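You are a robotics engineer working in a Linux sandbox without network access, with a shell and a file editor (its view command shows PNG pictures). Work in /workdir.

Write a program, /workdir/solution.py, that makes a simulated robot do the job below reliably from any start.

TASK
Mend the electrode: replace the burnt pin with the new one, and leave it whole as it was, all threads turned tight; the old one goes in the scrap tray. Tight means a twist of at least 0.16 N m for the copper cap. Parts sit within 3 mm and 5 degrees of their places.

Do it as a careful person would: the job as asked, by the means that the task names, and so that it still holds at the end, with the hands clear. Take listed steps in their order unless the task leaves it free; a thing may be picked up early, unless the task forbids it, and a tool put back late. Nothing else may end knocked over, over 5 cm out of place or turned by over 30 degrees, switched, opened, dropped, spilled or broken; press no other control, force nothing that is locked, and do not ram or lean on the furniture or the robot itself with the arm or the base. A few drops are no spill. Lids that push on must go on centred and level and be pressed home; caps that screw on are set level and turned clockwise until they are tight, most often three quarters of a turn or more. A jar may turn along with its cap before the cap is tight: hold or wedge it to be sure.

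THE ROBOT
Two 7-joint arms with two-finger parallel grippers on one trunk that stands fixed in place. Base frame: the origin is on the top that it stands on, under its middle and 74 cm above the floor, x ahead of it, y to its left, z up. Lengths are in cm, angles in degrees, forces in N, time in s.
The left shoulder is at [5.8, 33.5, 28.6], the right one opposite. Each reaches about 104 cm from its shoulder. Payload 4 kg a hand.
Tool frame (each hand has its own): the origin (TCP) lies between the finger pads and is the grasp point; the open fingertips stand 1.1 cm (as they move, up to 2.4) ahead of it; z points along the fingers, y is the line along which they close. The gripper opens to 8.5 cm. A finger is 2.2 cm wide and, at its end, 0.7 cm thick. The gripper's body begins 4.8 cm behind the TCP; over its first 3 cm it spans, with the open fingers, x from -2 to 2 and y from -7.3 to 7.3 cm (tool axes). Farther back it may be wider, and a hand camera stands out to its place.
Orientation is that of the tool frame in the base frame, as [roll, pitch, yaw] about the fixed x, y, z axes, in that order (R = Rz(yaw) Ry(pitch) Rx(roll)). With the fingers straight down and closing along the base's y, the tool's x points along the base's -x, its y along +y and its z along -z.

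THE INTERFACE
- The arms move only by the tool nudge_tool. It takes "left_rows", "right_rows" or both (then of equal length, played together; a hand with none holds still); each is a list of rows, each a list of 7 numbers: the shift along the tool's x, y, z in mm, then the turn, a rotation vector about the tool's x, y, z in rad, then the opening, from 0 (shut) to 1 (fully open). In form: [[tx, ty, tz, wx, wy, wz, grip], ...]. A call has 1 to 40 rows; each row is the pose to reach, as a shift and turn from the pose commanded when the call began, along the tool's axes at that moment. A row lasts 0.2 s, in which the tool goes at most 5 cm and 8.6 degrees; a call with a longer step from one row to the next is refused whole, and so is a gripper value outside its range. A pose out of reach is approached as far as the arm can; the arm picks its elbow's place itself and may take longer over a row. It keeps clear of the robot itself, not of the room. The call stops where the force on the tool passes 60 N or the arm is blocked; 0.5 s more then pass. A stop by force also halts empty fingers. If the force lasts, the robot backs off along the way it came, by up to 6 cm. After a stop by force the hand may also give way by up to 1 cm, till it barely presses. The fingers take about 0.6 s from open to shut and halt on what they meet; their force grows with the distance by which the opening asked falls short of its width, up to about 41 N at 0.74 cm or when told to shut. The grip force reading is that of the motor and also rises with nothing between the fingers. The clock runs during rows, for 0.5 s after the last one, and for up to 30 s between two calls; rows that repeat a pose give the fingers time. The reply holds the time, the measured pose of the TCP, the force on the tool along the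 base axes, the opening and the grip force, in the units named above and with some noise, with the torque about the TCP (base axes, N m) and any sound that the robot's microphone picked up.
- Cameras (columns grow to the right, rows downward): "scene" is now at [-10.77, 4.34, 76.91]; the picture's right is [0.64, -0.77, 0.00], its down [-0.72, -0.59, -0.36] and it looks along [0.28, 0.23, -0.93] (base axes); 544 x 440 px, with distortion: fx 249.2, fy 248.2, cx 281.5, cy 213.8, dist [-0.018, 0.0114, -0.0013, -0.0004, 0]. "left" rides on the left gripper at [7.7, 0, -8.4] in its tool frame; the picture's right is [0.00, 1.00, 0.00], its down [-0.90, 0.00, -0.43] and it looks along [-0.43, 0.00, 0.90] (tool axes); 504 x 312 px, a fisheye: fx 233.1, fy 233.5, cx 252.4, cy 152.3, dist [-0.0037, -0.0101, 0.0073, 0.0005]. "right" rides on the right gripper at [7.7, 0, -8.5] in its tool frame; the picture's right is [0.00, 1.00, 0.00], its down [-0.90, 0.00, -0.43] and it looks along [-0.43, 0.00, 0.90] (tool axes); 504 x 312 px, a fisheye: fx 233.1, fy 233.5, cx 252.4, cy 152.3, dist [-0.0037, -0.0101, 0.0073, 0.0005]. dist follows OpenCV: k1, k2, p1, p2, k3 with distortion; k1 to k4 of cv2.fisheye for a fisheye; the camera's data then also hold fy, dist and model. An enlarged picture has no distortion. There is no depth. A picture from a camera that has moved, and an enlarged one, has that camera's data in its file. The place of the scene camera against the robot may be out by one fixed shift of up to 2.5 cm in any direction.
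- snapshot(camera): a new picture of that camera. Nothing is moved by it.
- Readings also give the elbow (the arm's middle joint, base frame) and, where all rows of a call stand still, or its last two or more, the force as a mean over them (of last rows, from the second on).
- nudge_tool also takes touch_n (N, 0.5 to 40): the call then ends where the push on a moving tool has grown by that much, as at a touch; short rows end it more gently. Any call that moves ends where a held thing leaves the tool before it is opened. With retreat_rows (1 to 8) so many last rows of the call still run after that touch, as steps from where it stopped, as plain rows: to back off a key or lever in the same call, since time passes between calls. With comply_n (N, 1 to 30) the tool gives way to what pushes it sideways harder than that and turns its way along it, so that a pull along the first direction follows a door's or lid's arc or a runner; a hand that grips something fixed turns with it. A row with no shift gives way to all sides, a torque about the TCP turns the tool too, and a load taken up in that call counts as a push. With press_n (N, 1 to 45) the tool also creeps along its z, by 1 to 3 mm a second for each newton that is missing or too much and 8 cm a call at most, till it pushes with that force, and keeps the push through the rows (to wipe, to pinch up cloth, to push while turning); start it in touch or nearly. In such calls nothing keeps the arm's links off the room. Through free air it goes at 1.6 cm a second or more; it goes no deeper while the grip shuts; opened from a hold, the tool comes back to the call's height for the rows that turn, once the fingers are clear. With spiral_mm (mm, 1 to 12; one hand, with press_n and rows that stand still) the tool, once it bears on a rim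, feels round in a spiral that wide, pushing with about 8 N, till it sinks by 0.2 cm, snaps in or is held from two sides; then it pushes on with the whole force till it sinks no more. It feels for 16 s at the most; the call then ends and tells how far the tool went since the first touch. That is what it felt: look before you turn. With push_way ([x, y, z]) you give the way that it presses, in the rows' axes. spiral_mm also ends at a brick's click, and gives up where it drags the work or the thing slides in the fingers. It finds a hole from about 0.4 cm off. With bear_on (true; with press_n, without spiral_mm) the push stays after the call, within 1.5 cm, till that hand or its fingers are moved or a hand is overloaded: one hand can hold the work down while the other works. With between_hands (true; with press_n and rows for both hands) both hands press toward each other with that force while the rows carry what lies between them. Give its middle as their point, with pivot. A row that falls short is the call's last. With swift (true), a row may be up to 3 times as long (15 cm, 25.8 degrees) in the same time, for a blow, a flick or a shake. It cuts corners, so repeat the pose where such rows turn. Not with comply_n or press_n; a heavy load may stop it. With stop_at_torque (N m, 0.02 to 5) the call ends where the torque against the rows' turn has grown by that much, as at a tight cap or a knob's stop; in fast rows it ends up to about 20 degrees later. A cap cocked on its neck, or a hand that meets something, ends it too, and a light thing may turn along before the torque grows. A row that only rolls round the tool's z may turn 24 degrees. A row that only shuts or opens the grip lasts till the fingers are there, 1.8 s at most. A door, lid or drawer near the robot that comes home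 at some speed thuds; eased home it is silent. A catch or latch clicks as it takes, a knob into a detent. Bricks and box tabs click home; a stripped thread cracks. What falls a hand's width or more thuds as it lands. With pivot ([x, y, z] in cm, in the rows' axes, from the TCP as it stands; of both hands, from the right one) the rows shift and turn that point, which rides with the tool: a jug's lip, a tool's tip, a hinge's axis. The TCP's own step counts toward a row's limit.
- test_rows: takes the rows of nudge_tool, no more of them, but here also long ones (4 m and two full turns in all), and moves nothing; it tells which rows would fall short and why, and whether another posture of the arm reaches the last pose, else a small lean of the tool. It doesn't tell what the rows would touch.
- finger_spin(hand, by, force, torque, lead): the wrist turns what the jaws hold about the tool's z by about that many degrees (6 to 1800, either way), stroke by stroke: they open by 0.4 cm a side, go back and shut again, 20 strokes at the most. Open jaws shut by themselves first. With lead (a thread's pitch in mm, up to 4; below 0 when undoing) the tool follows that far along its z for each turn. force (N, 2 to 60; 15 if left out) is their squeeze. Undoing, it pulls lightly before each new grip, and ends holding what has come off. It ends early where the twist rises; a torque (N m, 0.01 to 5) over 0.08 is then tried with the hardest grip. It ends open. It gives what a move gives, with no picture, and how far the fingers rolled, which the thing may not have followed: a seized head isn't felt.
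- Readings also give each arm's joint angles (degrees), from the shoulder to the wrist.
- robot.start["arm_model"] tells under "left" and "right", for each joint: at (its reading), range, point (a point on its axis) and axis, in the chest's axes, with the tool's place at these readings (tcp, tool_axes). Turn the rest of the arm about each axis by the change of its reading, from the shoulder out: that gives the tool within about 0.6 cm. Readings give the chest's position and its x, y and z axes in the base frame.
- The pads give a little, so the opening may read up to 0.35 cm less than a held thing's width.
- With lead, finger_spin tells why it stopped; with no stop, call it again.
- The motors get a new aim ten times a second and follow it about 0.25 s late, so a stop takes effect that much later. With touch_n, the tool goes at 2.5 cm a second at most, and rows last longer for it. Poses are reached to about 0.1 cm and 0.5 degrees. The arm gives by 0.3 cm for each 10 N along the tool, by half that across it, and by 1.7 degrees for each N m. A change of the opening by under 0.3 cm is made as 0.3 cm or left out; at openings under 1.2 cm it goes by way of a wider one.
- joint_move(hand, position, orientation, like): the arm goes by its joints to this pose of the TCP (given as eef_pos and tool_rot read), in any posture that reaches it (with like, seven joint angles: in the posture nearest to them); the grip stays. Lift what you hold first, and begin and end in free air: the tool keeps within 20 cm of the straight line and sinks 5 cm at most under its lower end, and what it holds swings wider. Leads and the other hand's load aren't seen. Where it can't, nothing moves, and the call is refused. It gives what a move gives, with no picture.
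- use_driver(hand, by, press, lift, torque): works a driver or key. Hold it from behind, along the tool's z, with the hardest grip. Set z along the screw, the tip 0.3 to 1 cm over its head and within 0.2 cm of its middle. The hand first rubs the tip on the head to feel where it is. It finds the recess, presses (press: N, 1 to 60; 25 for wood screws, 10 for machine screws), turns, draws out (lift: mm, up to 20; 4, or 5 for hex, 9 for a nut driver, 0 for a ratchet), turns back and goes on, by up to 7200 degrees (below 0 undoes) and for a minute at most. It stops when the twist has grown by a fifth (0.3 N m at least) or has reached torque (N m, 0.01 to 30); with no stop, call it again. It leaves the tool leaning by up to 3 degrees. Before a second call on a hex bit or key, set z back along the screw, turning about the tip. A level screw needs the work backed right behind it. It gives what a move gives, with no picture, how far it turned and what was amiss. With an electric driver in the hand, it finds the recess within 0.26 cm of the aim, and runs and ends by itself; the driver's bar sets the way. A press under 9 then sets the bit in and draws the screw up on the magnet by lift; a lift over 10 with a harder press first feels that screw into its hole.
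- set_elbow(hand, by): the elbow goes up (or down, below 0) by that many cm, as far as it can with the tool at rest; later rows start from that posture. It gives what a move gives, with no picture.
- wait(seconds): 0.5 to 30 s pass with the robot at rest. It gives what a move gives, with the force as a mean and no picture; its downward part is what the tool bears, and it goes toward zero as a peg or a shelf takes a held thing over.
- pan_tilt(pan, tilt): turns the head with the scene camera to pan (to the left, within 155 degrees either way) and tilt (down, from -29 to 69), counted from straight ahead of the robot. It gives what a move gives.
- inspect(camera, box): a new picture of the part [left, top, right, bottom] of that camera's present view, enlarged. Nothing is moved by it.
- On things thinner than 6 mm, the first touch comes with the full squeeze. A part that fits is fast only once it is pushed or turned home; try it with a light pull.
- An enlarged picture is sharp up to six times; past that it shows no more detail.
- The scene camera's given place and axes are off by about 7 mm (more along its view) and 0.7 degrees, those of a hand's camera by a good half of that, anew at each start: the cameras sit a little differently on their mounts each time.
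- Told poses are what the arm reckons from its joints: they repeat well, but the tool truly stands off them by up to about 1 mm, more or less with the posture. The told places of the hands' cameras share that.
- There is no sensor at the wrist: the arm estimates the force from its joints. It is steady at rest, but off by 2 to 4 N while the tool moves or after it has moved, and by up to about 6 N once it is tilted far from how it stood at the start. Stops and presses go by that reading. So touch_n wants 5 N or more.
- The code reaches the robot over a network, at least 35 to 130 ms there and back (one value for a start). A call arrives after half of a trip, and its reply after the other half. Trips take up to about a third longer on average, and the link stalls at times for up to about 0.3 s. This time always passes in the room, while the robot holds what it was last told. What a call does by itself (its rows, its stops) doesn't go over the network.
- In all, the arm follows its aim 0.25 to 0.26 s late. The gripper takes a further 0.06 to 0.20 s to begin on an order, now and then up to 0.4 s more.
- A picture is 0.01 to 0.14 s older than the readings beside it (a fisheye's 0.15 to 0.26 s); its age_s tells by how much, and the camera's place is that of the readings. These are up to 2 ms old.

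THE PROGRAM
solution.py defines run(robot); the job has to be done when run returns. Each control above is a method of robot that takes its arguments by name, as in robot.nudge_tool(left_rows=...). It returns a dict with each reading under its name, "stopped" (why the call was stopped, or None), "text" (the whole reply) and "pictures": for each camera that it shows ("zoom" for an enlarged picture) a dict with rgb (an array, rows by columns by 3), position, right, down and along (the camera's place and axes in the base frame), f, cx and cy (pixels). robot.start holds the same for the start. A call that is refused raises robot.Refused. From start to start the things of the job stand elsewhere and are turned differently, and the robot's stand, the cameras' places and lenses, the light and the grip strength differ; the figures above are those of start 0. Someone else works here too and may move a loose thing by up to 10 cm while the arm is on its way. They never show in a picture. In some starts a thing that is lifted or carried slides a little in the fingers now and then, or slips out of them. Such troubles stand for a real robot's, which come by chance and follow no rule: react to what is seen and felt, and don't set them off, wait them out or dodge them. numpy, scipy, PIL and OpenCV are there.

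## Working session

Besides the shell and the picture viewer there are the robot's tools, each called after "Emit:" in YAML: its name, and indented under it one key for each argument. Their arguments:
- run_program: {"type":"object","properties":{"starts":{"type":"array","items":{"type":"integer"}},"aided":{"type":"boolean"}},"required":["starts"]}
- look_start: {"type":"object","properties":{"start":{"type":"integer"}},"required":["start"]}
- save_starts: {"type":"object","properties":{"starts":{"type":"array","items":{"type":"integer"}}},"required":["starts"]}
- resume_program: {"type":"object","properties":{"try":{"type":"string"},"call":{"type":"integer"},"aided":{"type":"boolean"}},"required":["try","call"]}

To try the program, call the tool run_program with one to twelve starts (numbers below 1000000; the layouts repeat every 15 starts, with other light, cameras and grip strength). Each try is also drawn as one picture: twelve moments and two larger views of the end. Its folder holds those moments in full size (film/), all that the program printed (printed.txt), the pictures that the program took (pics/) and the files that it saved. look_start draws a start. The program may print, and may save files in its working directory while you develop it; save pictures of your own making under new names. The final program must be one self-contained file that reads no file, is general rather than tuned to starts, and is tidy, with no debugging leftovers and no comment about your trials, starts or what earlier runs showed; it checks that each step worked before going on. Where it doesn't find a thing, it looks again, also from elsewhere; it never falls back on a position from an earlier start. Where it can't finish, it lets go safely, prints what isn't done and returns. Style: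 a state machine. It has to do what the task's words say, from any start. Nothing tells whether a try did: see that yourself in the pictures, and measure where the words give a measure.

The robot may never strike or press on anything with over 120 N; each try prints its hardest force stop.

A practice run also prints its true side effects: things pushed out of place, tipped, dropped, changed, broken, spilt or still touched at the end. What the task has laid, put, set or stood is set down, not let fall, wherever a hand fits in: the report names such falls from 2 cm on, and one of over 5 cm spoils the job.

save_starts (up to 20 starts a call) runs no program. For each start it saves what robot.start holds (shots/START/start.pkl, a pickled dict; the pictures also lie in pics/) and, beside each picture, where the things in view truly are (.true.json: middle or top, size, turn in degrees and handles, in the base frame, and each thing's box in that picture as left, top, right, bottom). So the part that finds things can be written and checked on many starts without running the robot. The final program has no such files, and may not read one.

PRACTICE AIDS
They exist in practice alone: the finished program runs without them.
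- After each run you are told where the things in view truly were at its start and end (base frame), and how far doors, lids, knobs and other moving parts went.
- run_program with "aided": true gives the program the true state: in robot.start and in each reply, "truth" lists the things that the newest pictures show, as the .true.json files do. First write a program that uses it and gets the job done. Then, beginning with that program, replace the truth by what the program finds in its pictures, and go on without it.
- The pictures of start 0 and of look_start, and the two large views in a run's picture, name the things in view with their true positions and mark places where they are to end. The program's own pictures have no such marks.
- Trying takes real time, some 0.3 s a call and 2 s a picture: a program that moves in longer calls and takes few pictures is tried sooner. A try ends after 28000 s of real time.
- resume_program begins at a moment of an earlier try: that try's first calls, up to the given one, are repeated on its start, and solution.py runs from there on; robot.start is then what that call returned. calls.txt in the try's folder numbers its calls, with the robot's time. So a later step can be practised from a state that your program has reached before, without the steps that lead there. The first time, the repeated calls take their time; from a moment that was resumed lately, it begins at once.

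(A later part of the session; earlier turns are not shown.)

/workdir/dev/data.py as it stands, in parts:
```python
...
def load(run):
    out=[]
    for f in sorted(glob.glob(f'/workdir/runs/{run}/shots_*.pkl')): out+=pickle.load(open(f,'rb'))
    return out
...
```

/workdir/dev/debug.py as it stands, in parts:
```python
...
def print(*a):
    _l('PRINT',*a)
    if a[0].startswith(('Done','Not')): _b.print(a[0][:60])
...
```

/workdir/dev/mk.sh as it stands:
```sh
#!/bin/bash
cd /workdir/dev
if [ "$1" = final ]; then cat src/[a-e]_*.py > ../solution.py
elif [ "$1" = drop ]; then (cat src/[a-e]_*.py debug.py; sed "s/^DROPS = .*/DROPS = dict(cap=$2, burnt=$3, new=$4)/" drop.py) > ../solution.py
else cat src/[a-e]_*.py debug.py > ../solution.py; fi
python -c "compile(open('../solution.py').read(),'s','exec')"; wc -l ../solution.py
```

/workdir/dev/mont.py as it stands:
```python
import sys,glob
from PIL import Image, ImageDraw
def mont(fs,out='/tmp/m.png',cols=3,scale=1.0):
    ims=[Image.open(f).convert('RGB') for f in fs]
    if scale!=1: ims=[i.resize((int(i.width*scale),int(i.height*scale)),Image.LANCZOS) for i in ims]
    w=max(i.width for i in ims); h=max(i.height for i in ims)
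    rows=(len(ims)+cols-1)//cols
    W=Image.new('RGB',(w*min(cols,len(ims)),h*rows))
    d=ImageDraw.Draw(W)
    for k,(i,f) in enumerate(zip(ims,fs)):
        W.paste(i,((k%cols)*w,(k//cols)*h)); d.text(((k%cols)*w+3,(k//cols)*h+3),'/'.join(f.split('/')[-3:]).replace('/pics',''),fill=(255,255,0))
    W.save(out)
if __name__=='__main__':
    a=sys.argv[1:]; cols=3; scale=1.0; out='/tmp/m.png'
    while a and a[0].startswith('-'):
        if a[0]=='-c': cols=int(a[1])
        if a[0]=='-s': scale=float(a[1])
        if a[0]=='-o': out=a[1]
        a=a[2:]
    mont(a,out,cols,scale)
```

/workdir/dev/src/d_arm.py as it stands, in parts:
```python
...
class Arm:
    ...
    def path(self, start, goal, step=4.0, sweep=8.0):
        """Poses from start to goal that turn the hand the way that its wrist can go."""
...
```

Emit:
run_program:
  starts: [5027,5028,5029,5030,5031,5032,5033,5034,5035,5036,5037,5038]

```text
start 5027: the program ran to its end; ended at 359 s after 256 calls; force stops 0; side effects: none; picture: runs/042_start5027/film.png
truly, at the start (base frame, cm): pin middle [19.6, 3.3, 2.8], turned -126.0 degrees; copper cap middle [14.5, 8.0, 8.5], turned 90.0 degrees; burnt pin middle [14.5, 8.0, 9.1], turned 90.0 degrees; scrap top [15.5, -8.0, 0.4], turned 90.0 degrees; scrap tray middle [15.5, -8.0, 1.4], turned 90.0 degrees; pin stand middle [16.5, 23.0, 0.8], turned 90.0 degrees
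truly, at the end (base frame, cm): pin middle [14.5, 8.0, 9.1], turned -87.0 degrees; copper cap middle [14.5, 8.0, 8.5], turned 90.0 degrees; burnt pin middle [16.5, -8.7, 1.1], turned 50.0 degrees; scrap top [15.5, -8.0, 0.4], turned 90.0 degrees; scrap tray middle [15.5, -8.0, 1.4], turned 90.0 degrees; pin stand middle [16.5, 23.0, 0.8], turned 90.0 degrees; electrode leaflet middle [-22.1, 11.3, 13.3], turned 84.0 degrees
Done: the new pin is in, the cap is tight and the burnt pin lies in the scrap tray.

start 5028: the program ran to its end; ended at 353 s after 255 calls; force stops 0; side effects: none; picture: runs/042_start5028/film.png
truly, at the start (base frame, cm): pin middle [23.6, 20.3, 2.8], turned 145.0 degrees; copper cap middle [14.5, 8.0, 8.5], turned 90.0 degrees; burnt pin middle [14.5, 8.0, 9.1], turned 90.0 degrees; scrap top [15.5, -8.0, 0.4], turned 90.0 degrees; pin stand middle [16.5, 23.0, 0.8], turned 90.0 degrees
truly, at the end (base frame, cm): pin middle [14.5, 8.0, 9.1], turned 145.0 degrees; copper cap middle [14.5, 8.0, 8.5], turned 90.0 degrees; burnt pin middle [16.5, -8.7, 1.1], turned 50.0 degrees; scrap top [15.5, -8.0, 0.4], turned 90.0 degrees; scrap tray middle [15.5, -8.0, 1.4], turned 90.0 degrees; pin stand middle [16.5, 23.0, 0.8], turned 90.0 degrees; electrode leaflet middle [-18.9, 8.5, 13.3], turned 97.0 degrees
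Done: the new pin is in, the cap is tight and the burnt pin lies in the scrap tray.

start 5029: the program ran to its end; ended at 384 s after 260 calls; force stops 0; side effects: none; picture: runs/042_start5029/film.png
truly, at the start (base frame, cm): pin middle [22.0, 20.7, 2.8], turned -50.0 degrees; copper cap middle [14.5, 18.0, 8.5], turned 90.0 degrees; burnt pin middle [14.5, 18.0, 9.1], turned 90.0 degrees; scrap top [15.5, 2.0, 0.4], turned 90.0 degrees; scrap tray middle [15.5, 2.0, 1.4], turned 90.0 degrees
truly, at the end (base frame, cm): pin middle [14.5, 18.0, 9.1], turned -50.0 degrees; copper cap middle [14.5, 18.0, 8.5], turned 150.0 degrees; burnt pin middle [16.0, 1.1, 1.1], turned 31.0 degrees; scrap top [15.5, 2.0, 0.4], turned 90.0 degrees; scrap tray middle [15.5, 2.0, 1.4], turned 90.0 degrees; pin stand middle [16.5, 33.0, 0.8], turned 90.0 degrees; electrode leaflet middle [-15.8, 26.8, 13.3], turned 85.0 degrees
truly, parts that move: sample box lid flap turns from 90 (shut) to 0 (open) degrees: 0 at the start, 0 to 0 on the way, 0 at the end
Done: the new pin is in, the cap is tight and the burnt pin lies in the scrap tray.

start 5030: the program ran to its end; ended at 391 s after 262 calls; force stops 0; side effects: none; picture: runs/042_start5030/film.png
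truly, at the start (base frame, cm): pin middle [14.4, 17.8, 2.8], turned -66.0 degrees; copper cap middle [19.5, 23.0, 8.5], turned 90.0 degrees; burnt pin middle [19.5, 23.0, 9.1], turned 90.0 degrees; scrap top [20.5, 7.0, 0.4], turned 90.0 degrees; pin stand middle [21.5, 38.0, 0.8], turned 90.0 degrees
truly, at the end (base frame, cm): pin middle [19.5, 23.0, 9.1], turned -45.0 degrees; copper cap middle [19.5, 23.0, 8.5], turned -30.0 degrees; burnt pin middle [20.6, 6.5, 1.1], turned -170.0 degrees; scrap top [20.5, 7.0, 0.4], turned 90.0 degrees; scrap tray middle [20.5, 7.0, 1.4], turned 90.0 degrees; pin stand middle [21.5, 38.0, 0.8], turned 90.0 degrees
Done: the new pin is in, the cap is tight and the burnt pin lies in the scrap tray.

start 5031: the program ran to its end; ended at 375 s after 269 calls; force stops 0; side effects: none; picture: runs/042_start5031/film.png
truly, at the start (base frame, cm): pin middle [8.8, 20.4, 2.8], turned 164.0 degrees; copper cap middle [14.5, 18.0, 8.5], turned 90.0 degrees; burnt pin middle [14.5, 18.0, 9.1], turned 90.0 degrees; scrap top [15.5, 2.0, 0.4], turned 90.0 degrees; scrap tray middle [15.5, 2.0, 1.4], turned 90.0 degrees; pin stand middle [16.5, 33.0, 0.8], turned 90.0 degrees
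truly, at the end (base frame, cm): pin middle [14.5, 18.0, 9.1], turned 104.0 degrees; copper cap middle [14.5, 18.0, 8.5], turned -30.0 degrees; burnt pin middle [16.2, 1.0, 1.1], turned 31.0 degrees; scrap top [15.5, 2.0, 0.4], turned 90.0 degrees; scrap tray middle [15.5, 2.0, 1.4], turned 90.0 degrees; pin stand middle [16.5, 33.0, 0.8], turned 90.0 degrees; electrode leaflet middle [-14.4, 29.2, 13.3], turned 100.0 degrees
truly, parts that move: sample box lid flap turns from 90 (shut) to 0 (open) degrees: 0 at the start, 0 to 0 on the way, 0 at the end
take_cap: the copper cap is no longer where it was
Done: the new pin is in, the cap is tight and the burnt pin lies in the scrap tray.

start 5032: the program ran to its end; ended at 375 s after 259 calls; force stops 0; side effects: none; picture: runs/042_start5032/film.png
truly, at the start (base frame, cm): pin middle [22.3, 24.8, 2.8], turned 105.0 degrees; copper cap middle [14.5, 18.0, 8.5], turned 90.0 degrees; burnt pin middle [14.5, 18.0, 9.1], turned 90.0 degrees; scrap top [15.5, 2.0, 0.4], turned 90.0 degrees; scrap tray middle [15.5, 2.0, 1.4], turned 90.0 degrees; pin stand middle [16.5, 33.0, 0.8], turned 90.0 degrees
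truly, at the end (base frame, cm): pin middle [14.5, 18.0, 9.1], turned 106.0 degrees; copper cap middle [14.5, 18.0, 8.5], turned 150.0 degrees; burnt pin middle [16.1, 1.2, 1.1], turned 31.0 degrees; scrap top [15.5, 2.0, 0.4], turned 90.0 degrees; scrap tray middle [15.5, 2.0, 1.4], turned 90.0 degrees; pin stand middle [16.5, 33.0, 0.8], turned 90.0 degrees; electrode leaflet middle [-21.8, 12.9, 13.3], turned 105.0 degrees
truly, parts that move: sample box lid flap turns from 90 (shut) to 0 (open) degrees: 0 at the start, 0 to 0 on the way, 0 at the end
Done: the new pin is in, the cap is tight and the burnt pin lies in the scrap tray.

start 5033: the program ran to its end; ended at 370 s after 257 calls; force stops 0; side effects: none; picture: runs/042_start5033/film.png
truly, at the start (base frame, cm): pin middle [9.3, 17.4, 2.8], turned 62.0 degrees; copper cap middle [14.5, 18.0, 8.5], turned 90.0 degrees; burnt pin middle [14.5, 18.0, 9.1], turned 90.0 degrees; scrap top [15.5, 2.0, 0.4], turned 90.0 degrees; scrap tray middle [15.5, 2.0, 1.4], turned 90.0 degrees
truly, at the end (base frame, cm): pin middle [14.5, 18.0, 9.1], turned 2.0 degrees; copper cap middle [14.5, 18.0, 8.5], turned 30.0 degrees; burnt pin middle [15.9, 1.1, 1.1], turned 30.0 degrees; scrap top [15.5, 2.0, 0.4], turned 90.0 degrees; scrap tray middle [15.5, 2.0, 1.4], turned 90.0 degrees; pin stand middle [16.5, 33.0, 0.8], turned 90.0 degrees; electrode leaflet middle [-15.7, 28.9, 13.3], turned 100.0 degrees
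truly, parts that move: sample box lid flap turns from 90 (shut) to 0 (open) degrees: 0 at the start, 0 to 0 on the way, 0 at the end
Done: the new pin is in, the cap is tight and the burnt pin lies in the scrap tray.

start 5034: the program ran to its end; ended at 384 s after 256 calls; force stops 0; side effects: none; picture: runs/042_start5034/film.png
truly, at the start (base frame, cm): pin middle [23.1, 9.2, 2.8], turned -101.0 degrees; copper cap middle [14.5, 18.0, 8.5], turned 90.0 degrees; burnt pin middle [14.5, 18.0, 9.1], turned 90.0 degrees; scrap top [15.5, 2.0, 0.4], turned 90.0 degrees; scrap tray middle [15.5, 2.0, 1.4], turned 90.0 degrees
truly, at the end (base frame, cm): pin middle [14.5, 18.0, 9.1], turned -81.0 degrees; copper cap middle [14.5, 18.0, 8.5], turned 30.0 degrees; burnt pin middle [16.2, 1.0, 1.1], turned 31.0 degrees; scrap top [15.5, 2.0, 0.4], turned 90.0 degrees; scrap tray middle [15.5, 2.0, 1.4], turned 90.0 degrees; pin stand middle [16.5, 33.0, 0.8], turned 90.0 degrees; electrode leaflet middle [-14.3, 27.8, 13.3], turned 91.0 degrees
Done: the new pin is in, the cap is tight and the burnt pin lies in the scrap tray.

start 5035: the program ran to its end; ended at 365 s after 266 calls; force stops 0; side effects: none; picture: runs/042_start5035/film.png
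truly, at the start (base frame, cm): pin middle [24.2, 19.8, 2.8], turned -9.0 degrees; copper cap middle [19.5, 23.0, 8.5], turned 90.0 degrees; burnt pin middle [19.5, 23.0, 9.1], turned 90.0 degrees; scrap top [20.5, 7.0, 0.4], turned 90.0 degrees; scrap tray middle [20.5, 7.0, 1.4], turned 90.0 degrees; pin stand middle [21.5, 38.0, 0.8], turned 90.0 degrees
truly, at the end (base frame, cm): pin middle [19.5, 23.0, 9.1], turned -29.0 degrees; copper cap middle [19.5, 23.0, 8.5], turned 30.0 degrees; burnt pin middle [20.5, 6.4, 1.1], turned 11.0 degrees; scrap top [20.5, 7.0, 0.4], turned 90.0 degrees; scrap tray middle [20.5, 7.0, 1.4], turned 90.0 degrees; pin stand middle [21.5, 38.0, 0.8], turned 90.0 degrees; electrode leaflet middle [-12.2, 28.2, 13.3], turned 84.0 degrees
take_cap: the copper cap is no longer where it was
Done: the new pin is in, the cap is tight and the burnt pin lies in the scrap tray.

start 5036: the program ran to its end; ended at 363 s after 265 calls; force stops 0; side effects: none; picture: runs/042_start5036/film.png
truly, at the start (base frame, cm): pin middle [19.5, 14.0, 2.8], turned 67.0 degrees; copper cap middle [14.5, 8.0, 8.5], turned 90.0 degrees; burnt pin middle [14.5, 8.0, 9.1], turned 90.0 degrees; scrap top [15.5, -8.0, 0.4], turned 90.0 degrees; scrap tray middle [15.5, -8.0, 1.4], turned 90.0 degrees; pin stand middle [16.5, 23.0, 0.8], turned 90.0 degrees
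truly, at the end (base frame, cm): pin middle [14.5, 8.0, 9.1], turned 88.0 degrees; copper cap middle [14.5, 8.0, 8.5], turned -90.0 degrees; burnt pin middle [16.2, -8.6, 1.1], turned 51.0 degrees; scrap top [15.5, -8.0, 0.4], turned 90.0 degrees; scrap tray middle [15.5, -8.0, 1.4], turned 90.0 degrees; pin stand middle [16.5, 23.0, 0.8], turned 90.0 degrees
take_cap: the copper cap is no longer where it was
Done: the new pin is in, the cap is tight and the burnt pin lies in the scrap tray.

start 5037: the program ran to its end; ended at 379 s after 266 calls; force stops 0; side effects: none; picture: runs/042_start5037/film.png
truly, at the start (base frame, cm): pin middle [23.1, 13.6, 2.8], turned 136.0 degrees; copper cap middle [14.5, 18.0, 8.5], turned 90.0 degrees; burnt pin middle [14.5, 18.0, 9.1], turned 90.0 degrees; scrap top [15.5, 2.0, 0.4], turned 90.0 degrees; scrap tray middle [15.5, 2.0, 1.4], turned 90.0 degrees; pin stand middle [16.5, 33.0, 0.8], turned 90.0 degrees
truly, at the end (base frame, cm): pin middle [14.5, 18.0, 9.1], turned 136.0 degrees; copper cap middle [14.5, 18.0, 8.5], turned -90.0 degrees; burnt pin middle [15.9, 1.1, 1.1], turned 31.0 degrees; scrap top [15.5, 2.0, 0.4], turned 90.0 degrees; scrap tray middle [15.5, 2.0, 1.4], turned 90.0 degrees; pin stand middle [16.5, 33.0, 0.8], turned 90.0 degrees; electrode leaflet middle [-12.5, 27.0, 13.3], turned 90.0 degrees
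truly, parts that move: sample box lid flap turns from 90 (shut) to 0 (open) degrees: 0 at the start, 0 to 0 on the way, 0 at the end
Done: the new pin is in, the cap is tight and the burnt pin lies in the scrap tray.

start 5038: the program ran to its end; ended at 369 s after 262 calls; force stops 0; side effects: none; picture: runs/042_start5038/film.png
truly, at the start (base frame, cm): pin middle [2.7, 10.7, 2.8], turned -106.0 degrees; copper cap middle [14.5, -2.0, 8.5], turned 90.0 degrees; burnt pin middle [14.5, -2.0, 9.1], turned 90.0 degrees; scrap top [15.5, -18.0, 0.4], turned 90.0 degrees; scrap tray middle [15.5, -18.0, 1.4], turned 90.0 degrees; pin stand middle [16.5, 13.0, 0.8], turned 90.0 degrees
truly, at the end (base frame, cm): pin middle [14.5, -2.0, 9.1], turned -146.0 degrees; copper cap middle [14.5, -2.0, 8.5], turned 90.0 degrees; burnt pin middle [15.2, -16.9, 1.1], turned 10.0 degrees; scrap top [15.5, -18.0, 0.4], turned 90.0 degrees; scrap tray middle [15.5, -18.0, 1.4], turned 90.0 degrees; welded offcut middle [19.5, -66.0, 1.1], turned 96.0 degrees; red puck middle [11.5, -66.0, 1.0], turned 90.0 degrees; pin stand middle [16.5, 13.0, 0.8], turned 90.0 degrees; sample box right lid wing middle [19.8, -80.9, 0.2], turned to 0.0 degrees (shut 90.0, open 0.0); sample box lid flap middle [10.5, -74.3, 0.2], turned to 0.0 degrees (shut 90.0, open 0.0); sample box lid middle [10.5, -81.1, 0.2], turned to -0.0 degrees (shut 90.0, open 0.0); sample box right back ear middle [20.7, -88.5, 0.2], turned to 0.0 degrees (shut 90.0, open 0.0); electrode leaflet middle [-20.5, 3.2, 13.3], turned 101.0 degrees
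truly, parts that move: sample box right lid wing turns from 90 (shut) to 0 (open) degrees: 0 at the start, 0 to 0 on the way, 0 at the end; sample box lid flap turns from 90 (shut) to 0 (open) degrees: 0 at the start, 0 to 0 on the way, 0 at the end; sample box lid turns from 90 (shut) to 0 (open) degrees: -0 at the start, -0 to -0 on the way, -0 at the end; sample box right back ear turns from 90 (shut) to 0 (open) degrees: 0 at the start, 0 to 0 on the way, 0 at the end
Done: the new pin is in, the cap is tight and the burnt pin lies in the scrap tray.
```

```bash
cd /workdir && cp solution.py dev/bak/final_v6.py; ls dev dev/bak; ls runs | sed -n '/^03[3-8]/p'; grep -n wait runs/041_start226/calls.txt; tail -32 runs/041_start226/calls.txt | tr '\n' ';'; ls runs/041_start226/pics/*.png | xargs -n1 basename | tr '\n' ' '; grep -l -i "breakaway" -r dev runs/*/solution.py 2>/dev/null | head
```

```text
dev:
aided1.py
bak
cock.py
data.py
debug.py
dl.sh
drop.py
ed.py
intray.pkl
intray.py
lg.sh
lib0.py
lib1.py
mk.sh
mont.py
names.py
off.py
res.py
slides.py
src
stats.py
sweep.py
t1.py
t10.py
t11.py
t2.py
t3.py
t4.py
t5.py
t6.py
t7.py
t8.py
t9.py
tight.py

dev/bak:
final_v6.py
v1
v2
v3
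v4
v5
033_start10
033_start11
033_start2
033_start8
034_start10
034_start2
035_start2
036_start0
036_start13
036_start4
036_start9
037_start30
038_start30
93:93 141.2 s wait
246 350.2 s nudge_tool;247 350.9 s nudge_tool;248 352.5 s nudge_tool;249 355.0 s nudge_tool;250 356.6 s nudge_tool;251 357.4 s nudge_tool;252 361.9 s nudge_tool;253 362.6 s nudge_tool;254 364.2 s nudge_tool;255 366.8 s nudge_tool;256 368.1 s nudge_tool;257 368.9 s nudge_tool;258 372.7 s nudge_tool;259 373.6 s nudge_tool;260 375.1 s nudge_tool;261 377.2 s nudge_tool;262 379.8 s nudge_tool;263 381.2 s nudge_tool;264 381.9 s nudge_tool;265 382.9 s nudge_tool;266 384.2 s nudge_tool;267 386.4 s nudge_tool;268 386.4 s test_rows;269 386.5 s test_rows;270 387.8 s nudge_tool;271 387.9 s snapshot;272 387.9 s inspect;273 388.6 s test_rows;274 391.0 s nudge_tool;275 391.0 s snapshot;276 391.4 s test_rows;277 393.0 s nudge_tool;000_left.png 000_right.png 000_scene.png 006_zoom.png 007_zoom.png 010_right.png 011_zoom.png 015_zoom.png 016_right.png 017_zoom.png 020_zoom.png 021_right.png 025_zoom.png 026_right.png 031_right.png 032_zoom.png 119_right.png 120_zoom.png 132_zoom.png 137_zoom.png 147_right.png 148_zoom.png 157_zoom.png 162_right.png 166_zoom.png 167_right.png 177_right.png 180_right.png 181_zoom.png 185_zoom.png 189_zoom.png 192_zoom.png 196_zoom.png 205_right.png 206_zoom.png 209_right.png 210_zoom.png 214_zoom.png 218_zoom.png 221_zoom.png 226_zoom.png 234_right.png 235_zoom.png 311_right.png 312_zoom.png 315_right.png 
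```

```bash
cd /workdir/runs/041_start226/pics && python3 ../../../dev/mont.py -c 4 -s 0.7 032_zoom.png 119_right.png 120_zoom.png 132_zoom.png 226_zoom.png 235_zoom.png 312_zoom.png 315_right.png; cd /workdir; for f in runs/*/solution.py; do n=$(wc -l < $f); [ $n -lt 120 ] && echo $f $n; done | tail; cat dev/res.py | head -60
```

```text
runs/011_start14/solution.py 108
runs/011_start2/solution.py 108
runs/011_start4/solution.py 108
runs/011_start5/solution.py 108
runs/011_start6/solution.py 108
runs/011_start8/solution.py 108
runs/015_start1/solution.py 99
runs/030_start13/solution.py 12
runs/037_start30/solution.py 13
runs/038_start30/solution.py 13

# ---- development only: start in mid-job
def _survey(self):
    self.arm=self.worker=self.arms[0]; self.arm.calibrate()
    self.place_electrode(Pose([14.5,8,0])); self.cap_yaw=0.0
    self.cap.pose=None; self.cap.lost_at=np.array([14.5,8,17.])
    self.glance(); self.find_tray(); self.find(self.new)
    return 'unscrew'
Job.survey=_survey
_run2=run
def run(robot):
    s=dict(robot.start); s['pictures']={k:robot.snapshot(camera=k)['pictures'][k] for k in('left','right')}
    class R:
        start=s
        def __getattr__(self,n): return getattr(robot,n)
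    _run2(R())
```

View /tmp/m.png

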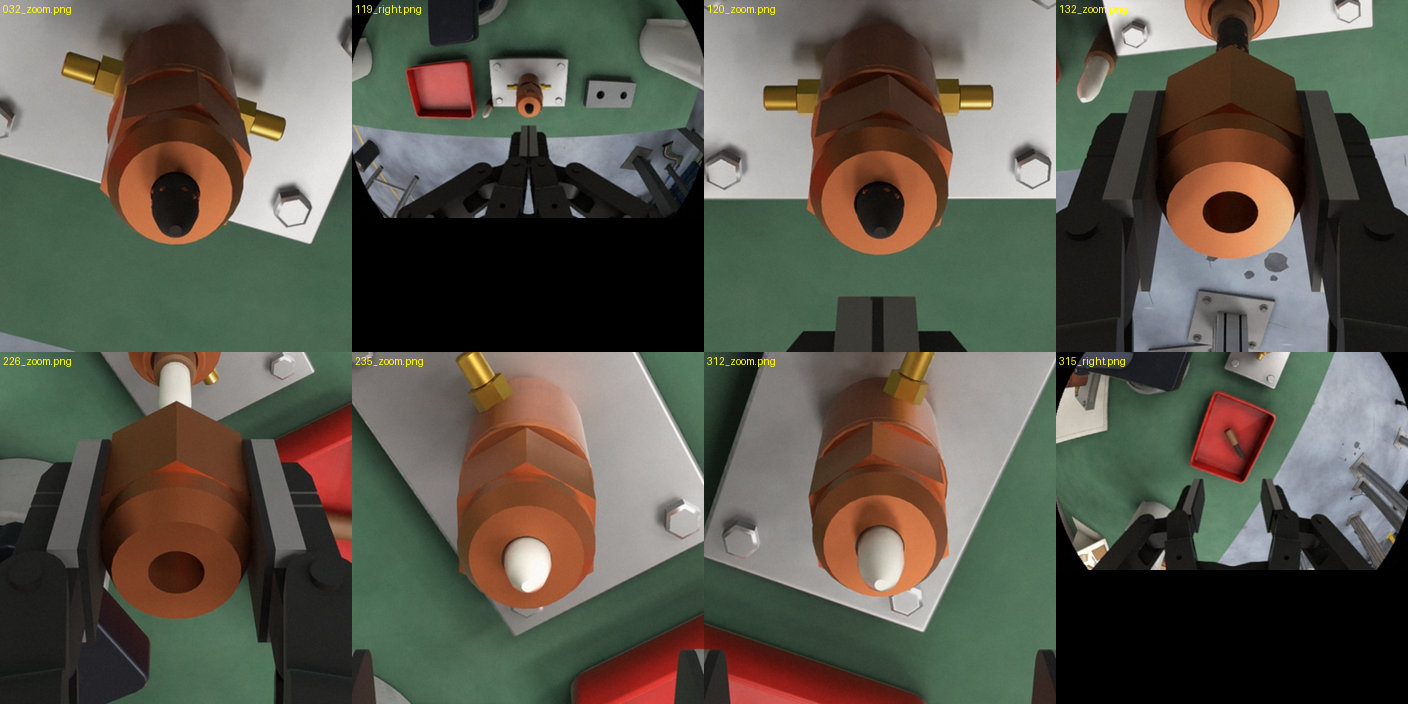

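```bash
cd /workdir; cat runs/038_start30/solution.py; echo ------; cat runs/038_start30/printed.txt | cut -c1-160 | head -50; echo -----; cat runs/037_start30/solution.py
```

```text
import numpy as np
def run(robot):
    s=robot.start
    def mv(dz=0,rot=0,g=0.0,n=3):
        r=robot.nudge_tool(right_rows=[[0,0,dz,0,0,np.radians(rot),g]]*n); return r
    def show(r): print('%.1f:%.2f/%.2f'%((r['right_tool_rot'][2]+30)%60-30,r['right_torque'][2],r['right_grip_width']),end=' ')
    y=(s['right_tool_rot'][2]+30)%60-30
    show(mv(rot=y,g=0.53)); show(mv()); print()
    for k in range(16): show(mv(rot=-0.5))
    print()
    for k in range(24): show(mv(rot=0.5))
    print()
    show(mv(g=0.53))
------
0.0:-0.02/4.51 0.0:-0.04/3.01 
0.1:-0.30/3.01 0.6:-0.31/3.01 0.6:-0.32/3.01 1.1:-0.31/3.01 1.7:-0.31/3.01 2.2:-0.29/3.01 2.7:-0.27/3.01 3.2:-0.32/3.01 3.8:-0.42/3.01 4.3:-0.40/3.01 4.8:-0.40/
7.3:-0.13/3.01 7.2:0.12/3.01 6.7:0.14/3.01 6.6:0.15/3.01 6.1:0.18/3.01 5.6:0.17/3.01 5.1:0.19/3.01 4.6:0.24/3.01 4.1:0.23/3.01 3.6:0.26/3.01 3.1:0.24/3.01 2.6:0
-3.9:0.03/4.48 
-----
import numpy as np
def run(robot):
    s=robot.start
    def mv(dz=0,rot=0,g=0.0,n=3):
        r=robot.nudge_tool(right_rows=[[0,0,dz,0,0,np.radians(rot),g]]*n); return r
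    def show(r): print('%.1f:%.2f/%.2f'%((r['right_tool_rot'][2]+30)%60-30,r['right_torque'][2],r['right_grip_width']),end=' ')
    y=(s['right_tool_rot'][2]+30)%60-30
    show(mv(rot=y,g=0.53)); show(mv()); print()
    for k in range(16): show(mv(rot=-0.5))
    print()
    for k in range(24): show(mv(rot=0.5))
    print()
    show(mv(g=0.53))
```

```bash
cd /workdir; cat > dev/twist.py <<'E'
import numpy as np
def run(robot):
    s=robot.start
    def mv(rot=0,g=0.0,n=3):
        return robot.nudge_tool(right_rows=[[0,0,0,0,0,np.radians(rot),g]]*n)
    def show(r): print('%.1f:%.2f/%.2f'%((r['right_tool_rot'][2]+30)%60-30,r['right_torque'][2],r['right_grip_width']),end=' ')
    show(s); print(s['right_eef_pos'])
    y=(s['right_tool_rot'][2]+30)%60-30
    show(mv(rot=y+3,g=0.53)); show(mv()); print()
    for k in range(8): show(mv(rot=0.5))
    print()
    show(mv(g=0.53))
E
cp dev/twist.py solution.py
```

```text
(no output)
```

Emit:
resume_program:
  try: "041_start226"
  call: 266

```text
start 226: the program ran to its end; ended at 398 s after 11 calls; force stops 0; side effects: none; picture: runs/043_start226/film.png
truly, at the start (base frame, cm): pin middle [18.5, 1.3, 2.8], turned -58.0 degrees; copper cap middle [14.5, 8.0, 8.5], turned 90.0 degrees; burnt pin middle [14.5, 8.0, 9.1], turned 90.0 degrees; scrap top [15.5, -8.0, 0.4], turned 90.0 degrees; scrap tray middle [15.5, -8.0, 1.4], turned 90.0 degrees
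truly, at the end (base frame, cm): pin middle [14.5, 8.0, 9.1], turned -59.0 degrees; copper cap middle [14.5, 8.0, 8.5], turned -153.0 degrees; burnt pin middle [16.6, -8.7, 1.1], turned 49.0 degrees; scrap top [15.5, -8.0, 0.4], turned 90.0 degrees; pin stand middle [16.5, 23.0, 0.8], turned 90.0 degrees; scrap tray middle [15.5, -8.0, 1.4], turned 90.0 degrees; electrode leaflet middle [-21.8, 4.2, 13.3], turned 99.0 degrees
-8.2:0.11/4.60 [14.54, 8.02, 9.61]
-3.0:0.01/4.60 -3.0:-0.03/3.00 
-3.0:0.14/3.00 -3.0:0.27/3.00 -3.1:0.55/3.00 -3.2:0.84/3.00 -3.5:0.94/3.00 -4.1:0.86/3.04 -4.5:0.84/3.04 -5.1:0.87/3.08 
-6.8:-0.01/4.52
```

```bash
cd /workdir; cp dev/bak/final_v6.py solution.py; wc -l solution.py
```

```text
1686 solution.py
```

```bash
cd /workdir; cat > /tmp/az.py <<'E'
import json,glob,sys,numpy as np,os
def az(f):
    d=json.load(open(f)); r=np.array(d['right']); 
    return (np.degrees(np.arctan2(r[1],r[0]))+90+30)%60-30, d['position']
for d in sys.argv[1:]:
    print(d,[ (os.path.basename(f)[:3],round(az(f)[0],1)) for f in sorted(glob.glob(d+'/pics/*_right.json')+glob.glob(d+'/pics/*_left.json'))][-6:])
E
python3 /tmp/az.py runs/041_start226 runs/040_start106 runs/041_start223 runs/039_start102; cat runs/041_start226/pics/234_right.json | head -40; cat dev/debug.py | head -70
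```

```text
runs/041_start226 [('180', np.float64(20.1)), ('205', np.float64(-20.4)), ('209', np.float64(-19.9)), ('234', np.float64(-0.4)), ('311', np.float64(-8.2)), ('315', np.float64(-8.2))]
runs/040_start106 [('157', np.float64(20.3)), ('182', np.float64(-19.9)), ('186', np.float64(-20.1)), ('216', np.float64(-0.2)), ('291', np.float64(-3.5)), ('295', np.float64(-3.5))]
runs/041_start223 [('161', np.float64(-19.7)), ('187', np.float64(19.7)), ('191', np.float64(19.7)), ('217', np.float64(-0.3)), ('292', np.float64(-5.7)), ('296', np.float64(-5.7))]
runs/039_start102 [('158', np.float64(0.2)), ('183', np.float64(-19.9)), ('187', np.float64(-19.9)), ('213', np.float64(0.3)), ('289', np.float64(-6.6)), ('293', np.float64(-6.5))]
{"position": [18.46, 14.78, 26.44], "right": [0.8626, -0.5059, 0.0008], "down": [-0.4573, -0.7791, 0.4288], "along": [-0.2164, -0.3702, -0.9034], "f": 233.1, "cx": 252.4, "cy": 152.3, "fy": 233.5, "dist": [-0.0037, -0.0101, 0.0073, 0.0005], "model": "fisheye", "age_s": 0.181}

# ---- development only
import builtins as _b, time as _time, traceback as _tb, sys as _sys, pickle as _pk
_log=open('log.txt','w'); _n=[0]; _last={}
def _l(*a): _b.print(*a,file=_log,flush=True)
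def print(*a):
    _l('PRINT',*a)
    if a[0].startswith(('Done','Not')): _b.print(a[0][:60])
def _f(v,n=2): return '['+' '.join('%.*f'%(n,x) for x in np.ravel(v))+']'
_fit=fit
def fit(views,shape,starts,shifts,spread,axes=np.eye(3),hiding=(),**kw):
    t=_time.process_time(); pose,share=_fit(views,shape,starts,shifts,spread,axes,hiding,**kw); _n[0]+=1
    who=_sys._getframe(1).f_code.co_name; name=[k for k in('CAP','PIN','BODY','WHOLE','OPEN_PADS') if globals()[k] is shape][0]
    extra=''
    if who=='in_fingers': g=views[0].tool.inverse()@pose; extra='grasp %s slant %.1f'%(_f(g.p),slant_of(g))
    mid=pose(UP*getattr(shape,'length',0)/2)
    tr=[t_ for t_ in _last.get('truth') or [] if t_['name'] in {'CAP':['copper cap'],'PIN':['pin','burnt pin']}.get(name,[])]
    if tr:
        t_=min(tr,key=lambda t_:np.linalg.norm(mid-t_['centre'])); extra+=' ERR %s tilt %s %s'%(_f(mid-t_['centre']),t_['tilt'],t_['name'])
    _l('FIT',_n[0],who,name,'q%.2f'%share,_f(pose.p),'tilt %.1f yaw %.0f'%(pose.tilt,bearing(pose.R[:,0])),extra,'%.1fs'%(_time.process_time()-t))
    im=np.ascontiguousarray(views[0].picture['rgb']).astype(np.uint8).copy()
    for u in Outline(views[0],shape,pose,hiding).pixels: cv2.circle(im,(int(round(u[0]*16)),int(round(u[1]*16))),14,(0,255,255),-1,cv2.LINE_AA,4)
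    cv2.imwrite('fit_%03d.jpg'%_n[0],im[...,::-1])
    v=views[0]; pr=lambda P:(P.p,P.R); nm=lambda s:[k for k in('CAP','PIN','BODY','WHOLE','OPEN_PADS') if globals()[k] is s][0]
    if name!='OPEN_PADS': _pk.dump(dict(who=who,jpg=cv2.imencode('.jpg',np.asarray(v.picture['rgb'],np.uint8),[1,97])[1],lens={k:x for k,x in v.picture.items() if k!='rgb'},tool=pr(v.tool),cam=pr(v.camera),width=v.width,shape=name,starts=[pr(s) for s in starts],shifts=shifts.astype(np.float32),spread=spread,axes=axes,hiding=[(nm(s),pr(P)) for s,P in hiding],kw=kw,pose=pr(pose),share=share,truth=tr),open('fit_%03d.pkl'%_n[0],'wb'))
    return pose,share
class _Robot:
    def __init__(s,r): s.r=r; s.start=r.start; s.Refused=r.Refused; s.k=0
    def __getattr__(s,name):
        def call(**kw):
            try: r=getattr(s.r,name)(**kw)
            except s.Refused as e: _l('REFUSED',name,str(e)[:200]); raise
            s.k+=1
            if name=='test_rows': _l('  test',r['text'][:170].replace('\n',' ')); return r
            if 'truth' in r and r.get('pictures'): _last['truth']=r['truth']
            h=kw.get('hand') or kw.get('camera') or ('left' if 'left_rows' in kw else 'right')
            if name in('inspect','snapshot'): _l('  %d %s'%(s.k,name)); return r
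            P=Pose(r[h+'_eef_pos'],Rotation.from_euler('xyz',r[h+'_tool_rot'],degrees=True).as_matrix())
            ex=' | '.join(l.split('; the commanded')[0][:200] for l in r['text'].split('\n') if not l.startswith(('left_','right_','clock','chest','head','stops so')) and 'joints allow' not in l)
            _l('  %d t%.0f %s %s%s az%.1f ln%.1f F%s Tz%.2f w%.2f gf%.0f'%(s.k,r['clock'],name[:5],h[0],_f(P.p),wrap(azimuth_of(P)),lean_of(P),_f(r[h+'_force'],0),r[h+'_torque'][2],r[h+'_grip_width'],r[h+'_gripper_force']),'J'+_f(r[h+'_joint angles'],0),*[k for k in kw if not k.endswith('rows') and name=='nudge_tool'],('>> '+ex) if ex else '')
            return r
        return call
def _state(name):
    f=getattr(Job,name)
    def g(self,*a): _l('STATE',name); return f(self,*a)
    setattr(Job,name,g)
for _s in 'survey measure unscrew stow_cap take_burnt scrap take_new insert take_cap put_cap tighten finish recover'.split(): _state(_s)
def _wrap(cls):
    _lr=cls.looks_right
    def _looks(self,view,pose):
        ok=_lr(self,view,pose)
        if cls is Pin: _l('   colour',self.name,ok,'light %.2f'%np.median(view.read(view.light,pose(np.vstack([circle(0.2,z,6) for z in (4.4,4.7,5.0)])))))
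        elif not ok: _l('   colour cap False')
        return ok
    cls.looks_right=_looks
_wrap(Pin); _wrap(Cap)
_inf=Pin.in_fingers
def _in(self,view,start):
    P=_inf(self,view,start); g=view.tool.inverse()@P; mid=P(UP*2.8)
    tr=[t for t in _last.get('truth') or [] if t['name'] in('pin','burnt pin')]; ex=''
    if tr: t=min(tr,key=lambda t:np.linalg.norm(mid-t['centre'])); ex='ERR %s tilt %s %s'%(_f(mid-t['centre']),t['tilt'],t['name'])
    _l('FIT 0 in_fingers PIN q1.00 slid %.2f grasp %s slant %.1f'%(P.p[2]-start.p[2],_f(g.p),slant_of(g)),ex); return P
Pin.in_fingers=_in
_play=Arm.play
def _pl(self,poses,**o):
    try: return _play(self,poses,**o)
    finally: _l('      off',_f(self.tool.p-poses[-1].p),'%.2f'%np.linalg.norm(turn_of(self.tool.R@poses[-1].R.T)))
Arm.play=_pl
_run=run
```

```bash
cd /workdir/dev; cat drop.py; cat dl.sh; grep -h "^DROPS" ../runs/03[3-6]*/solution.py | uniq -c
```

```text
# ---- development only: lets parts fall on purpose to exercise the recovery
import random as _rnd
DROPS = dict(cap=4, burnt=0, new=0)
_rng=_rnd.Random()
Job.MAX_VISITS=40
def _drop(self):
    arm=self.arm; part=arm.load; E=self.bench.electrode.p
    arm.move(arm.aim.at_height(max(arm.aim.p[2],20.0)))
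    for _ in range(300):
        off=np.array([_rng.uniform(-6,6),_rng.uniform(-13,14),0])
        goal=Pose(E+off,tool_axes(_rng.uniform(-180,180),_rng.uniform(-30,55)))
        goal=goal.shifted(UP*(_rng.uniform(3.2,5.5)-(goal@arm.grasp)(part.shape.cloud)[:,2].min()))
        if abs(arm.twist(goal))<120 and self.bench.gaps(np.vstack([goal(hand_points(5)),(goal@arm.grasp)(part.shape.cloud)])).min()>0.3 and self.go_best([Option(0.,lambda:goal,5,0.0)]): break
    _l('PRINT DROP',part.name,_f(goal.p),'az %.0f lean %.0f'%(azimuth_of(goal),lean_of(goal)))
    part.lost_at=(arm.tool@arm.grasp).p; arm.load=None
    arm.grip(arm.width+1.5); arm.reply=arm.robot.wait(seconds=3.0); arm.grip(0.0)
    r=arm.robot.snapshot(camera='scene')
    for t in r.get('truth') or []:
        if t['name'] in ('pin','burnt pin','copper cap'): t['name'].split()[0]==part.name.replace('new ','').split()[0] and _l('PRINT   truth',t['name'],t['centre'],t['tilt'])
    raise Setback('dropped')
def _patch(state,key,cond=lambda s:True):
    f=getattr(Job,state)
    def g(self):
        if DROPS[key]>0 and cond(self): DROPS[key]-=1; _drop(self)
        return f(self)
    setattr(Job,state,g)
_patch('put_cap','cap',lambda s:not s.must_regrip())
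_patch('insert','new',lambda s:not s.must_regrip())
_patch('scrap','burnt')
if not DROPS['burnt'] and not DROPS['new']:
    Job.stow_cap=lambda self:'put_cap'
    Job.take_burnt=lambda self:'finish'
    Job.tighten=lambda self:'finish'
_pr=print; _bad=[0]
def print(*a):
    _pr(*a); _bad[0]=_bad[0]+1 if 'dropped' not in a[0] else 0
    if _bad[0]>=5 or (_bad[0]>=2 and ('nowhere' in a[0] or 'neither' in a[0])): Job.MAX_VISITS=0
#!/bin/bash
# drop log: prints and the winning identify fits only
grep -E "^(PRINT|REFUSED|Trace|[A-Za-z]*Error|FIT.*(identify|see_on).* q(0.[5-9]|1))|File " /workdir/runs/$1/log.txt | grep -v ": dropped" | sed -E 's/PRINT //; s/copper cap/cap/; s/ [0-9.]+s$//; s/FIT //' | cut -c1-${2:-120}
      6 DROPS = dict(cap=3, burnt=0, new=0)
      4 DROPS = dict(cap=0, burnt=1, new=3)
```

```bash
cd /workdir/dev; mkdir -p bak/v6 && cp src/*.py bak/v6/; bash mk.sh drop 1 1 1
```

```text
1812 ../solution.py
```

Emit:
run_program:
  starts: [0,2,7,9,13,14]
  aided: true

```text
start 0: the program ran to its end; ended at 333 s after 237 calls; force stops 0; side effects: none; picture: runs/044_start0/film.png
truly, at the start (base frame, cm): pin middle [14.7, 25.6, 2.8], turned -63.0 degrees; copper cap middle [19.5, 23.0, 8.5], turned 90.0 degrees; burnt pin middle [19.5, 23.0, 9.1], turned 90.0 degrees; scrap top [20.5, 7.0, 0.4], turned 90.0 degrees; scrap tray middle [20.5, 7.0, 1.4], turned 90.0 degrees; pin stand middle [21.5, 38.0, 0.8], turned 90.0 degrees
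truly, at the end (base frame, cm): pin middle [11.4, 26.6, 0.7], turned -107.0 degrees; copper cap middle [17.5, -6.5, 1.8], turned 10.0 degrees; burnt pin middle [20.5, 6.9, 1.1], turned 10.0 degrees; scrap top [20.5, 7.0, 0.4], turned 90.0 degrees; scrap tray middle [20.5, 7.0, 1.4], turned 90.0 degrees; pin stand middle [21.5, 38.0, 0.8], turned 90.0 degrees; electrode leaflet middle [-10.2, 28.2, 13.3], turned 89.0 degrees
truly, parts that move: sample box lid flap turns from 90 (shut) to 0 (open) degrees: 0 at the start, 0 to 0 on the way, 0 at the end; sample box right back ear turns from 90 (shut) to 0 (open) degrees: 0 at the start, 0 to 0 on the way, 0 at the end; sample box back wall turns from 90 (shut) to 0 (open) degrees: -0 at the start, -0 to -0 on the way, -0 at the end; sample box lid turns from 90 (shut) to 0 (open) degrees: -0 at the start, -0 to -0 on the way, -0 at the end; sample box left lid wing turns from 90 (shut) to 0 (open) degrees: 0 at the start, 0 to 0 on the way, 0 at the end; sample box left back ear turns from 90 (shut) to 0 (open) degrees: 0 at the start, 0 to 0 on the way, 0 at the end; sample box front wall turns from 90 (shut) to 0 (open) degrees: -0 at the start, -0 to -0 on the way, -0 at the end; sample box inner wall turns from 90 (shut) to 0 (open) degrees: 0 at the start, 0 to 0 on the way, 0 at the end
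Not finished: the new pin is not in the electrode; the cap i

start 2: the program ran to its end; ended at 242 s after 186 calls; force stops 0; side effects: le pin old is still touched; picture: runs/044_start2/film.png
truly, at the start (base frame, cm): pin middle [19.6, 3.3, 2.8], turned -126.0 degrees; copper cap middle [14.5, 8.0, 8.5], turned 90.0 degrees; burnt pin middle [14.5, 8.0, 9.1], turned 90.0 degrees; scrap top [15.5, -8.0, 0.4], turned 90.0 degrees; scrap tray middle [15.5, -8.0, 1.4], turned 90.0 degrees; pin stand middle [16.5, 23.0, 0.8], turned 90.0 degrees
truly, at the end (base frame, cm): pin middle [19.6, 3.3, 2.8], turned -126.0 degrees; copper cap middle [8.5, 19.6, 1.8], turned -170.0 degrees; burnt pin middle [23.3, -1.6, 24.6], turned -127.0 degrees; scrap top [15.5, -8.0, 0.4], turned 90.0 degrees; scrap tray middle [15.5, -8.0, 1.4], turned 90.0 degrees; pin stand middle [16.5, 23.0, 0.8], turned 90.0 degrees
Not finished: the burnt pin is not in the scrap tray; the ne

start 7: the program ran to its end; ended at 265 s after 173 calls; force stops 0; side effects: none; picture: runs/044_start7/film.png
truly, at the start (base frame, cm): pin middle [22.3, 24.8, 2.8], turned 105.0 degrees; copper cap middle [14.5, 18.0, 8.5], turned 90.0 degrees; burnt pin middle [14.5, 18.0, 9.1], turned 90.0 degrees; scrap top [15.5, 2.0, 0.4], turned 90.0 degrees; scrap tray middle [15.5, 2.0, 1.4], turned 90.0 degrees; pin stand middle [16.5, 33.0, 0.8], turned 90.0 degrees
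truly, at the end (base frame, cm): pin middle [22.3, 24.8, 2.8], turned 105.0 degrees; copper cap middle [13.6, -11.5, 1.8], turned 10.0 degrees; burnt pin middle [17.1, 26.2, 0.7], turned -66.0 degrees; scrap top [15.5, 2.0, 0.4], turned 90.0 degrees; pin stand middle [16.5, 33.0, 0.8], turned 90.0 degrees; scrap tray middle [15.5, 2.0, 1.4], turned 90.0 degrees; electrode leaflet middle [-21.8, 12.9, 13.3], turned 105.0 degrees
truly, parts that move: sample box lid flap turns from 90 (shut) to 0 (open) degrees: 0 at the start, 0 to 0 on the way, 0 at the end; sample box right lid wing turns from 90 (shut) to 0 (open) degrees: 0 at the start, 0 to 0 on the way, 0 at the end; sample box right back ear turns from 90 (shut) to 0 (open) degrees: 0 at the start, 0 to 0 on the way, 0 at the end; sample box right side turns from 90 (shut) to 0 (open) degrees: 0 at the start, 0 to 0 on the way, 0 at the end; sample box lid turns from 90 (shut) to 0 (open) degrees: -0 at the start, -0 to -0 on the way, -0 at the end; sample box back wall turns from 90 (shut) to 0 (open) degrees: -0 at the start, -0 to -0 on the way, -0 at the end; sample box left lid wing turns from 90 (shut) to 0 (open) degrees: 0 at the start, 0 to 0 on the way, 0 at the end
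Not finished: the burnt pin is not in the scrap tray; the ne

start 9: the program ran to its end; ended at 274 s after 161 calls; force stops 0; side effects: none; picture: runs/044_start9/film.png
truly, at the start (base frame, cm): pin middle [23.1, 9.2, 2.8], turned -101.0 degrees; copper cap middle [14.5, 18.0, 8.5], turned 90.0 degrees; burnt pin middle [14.5, 18.0, 9.1], turned 90.0 degrees; scrap top [15.5, 2.0, 0.4], turned 90.0 degrees; scrap tray middle [15.5, 2.0, 1.4], turned 90.0 degrees; pin stand middle [16.5, 33.0, 0.8], turned 90.0 degrees
truly, at the end (base frame, cm): pin middle [23.1, 9.2, 2.8], turned -101.0 degrees; copper cap middle [17.5, -12.0, 1.8], turned -10.0 degrees; burnt pin middle [26.5, 32.9, 0.7], turned -151.0 degrees; scrap top [15.5, 2.0, 0.4], turned 90.0 degrees; pin stand middle [16.5, 33.0, 0.8], turned 90.0 degrees; scrap tray middle [15.5, 2.0, 1.4], turned 90.0 degrees; electrode leaflet middle [-14.3, 27.8, 13.3], turned 91.0 degrees
truly, parts that move: sample box lid flap turns from 90 (shut) to 0 (open) degrees: 0 at the start, 0 to 0 on the way, 0 at the end; sample box right back ear turns from 90 (shut) to 0 (open) degrees: 0 at the start, 0 to 0 on the way, 0 at the end; sample box right side turns from 90 (shut) to 0 (open) degrees: 0 at the start, 0 to 0 on the way, 0 at the end; sample box lid turns from 90 (shut) to 0 (open) degrees: -0 at the start, -0 to -0 on the way, -0 at the end; sample box back wall turns from 90 (shut) to 0 (open) degrees: -0 at the start, -0 to -0 on the way, -0 at the end; sample box left lid wing turns from 90 (shut) to 0 (open) degrees: 0 at the start, 0 to 0 on the way, 0 at the end
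Not finished: the burnt pin is not in the scrap tray; the ne

start 13: the program ran to its end; ended at 566 s after 396 calls; force stops 0; side effects: none; picture: runs/044_start13/film.png
truly, at the start (base frame, cm): pin middle [2.7, 10.7, 2.8], turned -106.0 degrees; copper cap middle [14.5, -2.0, 8.5], turned 90.0 degrees; burnt pin middle [14.5, -2.0, 9.1], turned 90.0 degrees; scrap top [15.5, -18.0, 0.4], turned 90.0 degrees; scrap tray middle [15.5, -18.0, 1.4], turned 90.0 degrees; pin stand middle [16.5, 13.0, 0.8], turned 90.0 degrees
truly, at the end (base frame, cm): pin middle [14.5, -2.0, 9.1], turned -118.0 degrees; copper cap middle [14.5, -2.0, 8.5], turned -90.0 degrees; burnt pin middle [15.9, -19.1, 1.1], turned -169.0 degrees; scrap top [15.5, -18.0, 0.4], turned 90.0 degrees; scrap tray middle [15.5, -18.0, 1.4], turned 90.0 degrees; pin stand middle [16.5, 13.0, 0.8], turned 90.0 degrees; electrode leaflet middle [-20.5, 3.2, 13.3], turned 101.0 degrees
truly, parts that move: sample box right lid wing turns from 90 (shut) to 0 (open) degrees: 0 at the start, 0 to 0 on the way, 0 at the end; sample box lid flap turns from 90 (shut) to 0 (open) degrees: 0 at the start, 0 to 0 on the way, 0 at the end; sample box lid turns from 90 (shut) to 0 (open) degrees: -0 at the start, -0 to -0 on the way, -0 at the end; sample box right back ear turns from 90 (shut) to 0 (open) degrees: 0 at the start, 0 to 0 on the way, 0 at the end
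Done: the new pin is in, the cap is tight and the burnt pin

start 14: the program ran to its end; ended at 549 s after 315 calls; force stops 0; side effects: none; picture: runs/044_start14/film.png
truly, at the start (base frame, cm): pin middle [23.7, 1.1, 2.8], turned 21.0 degrees; copper cap middle [14.5, 3.0, 8.5], turned 90.0 degrees; burnt pin middle [14.5, 3.0, 9.1], turned 90.0 degrees; scrap top [15.5, -13.0, 0.4], turned 90.0 degrees; scrap tray middle [15.5, -13.0, 1.4], turned 90.0 degrees; pin stand middle [16.5, 18.0, 0.8], turned 90.0 degrees
truly, at the end (base frame, cm): pin middle [14.5, 3.0, 9.1], turned -17.0 degrees; copper cap middle [17.5, -4.7, 2.7], turned 45.0 degrees; burnt pin middle [18.0, -11.7, 1.1], turned 138.0 degrees; scrap top [15.5, -13.2, 0.4], turned 90.0 degrees; pin stand middle [16.5, 18.0, 0.8], turned 90.0 degrees; scrap tray middle [15.5, -13.2, 1.4], turned 90.0 degrees
truly, parts that move: sample box right lid wing turns from 90 (shut) to 0 (open) degrees: 0 at the start, 0 to 0 on the way, 0 at the end; sample box lid flap turns from 90 (shut) to 0 (open) degrees: 0 at the start, 0 to 0 on the way, 0 at the end; sample box right back ear turns from 90 (shut) to 0 (open) degrees: 0 at the start, 0 to 0 on the way, 0 at the end; sample box lid turns from 90 (shut) to 0 (open) degrees: -0 at the start, -0 to -0 on the way, -0 at the end; sample box back wall turns from 90 (shut) to 0 (open) degrees: -0 at the start, -0 to -0 on the way, -0 at the end
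Not finished: the cap is not screwed on tight.
```

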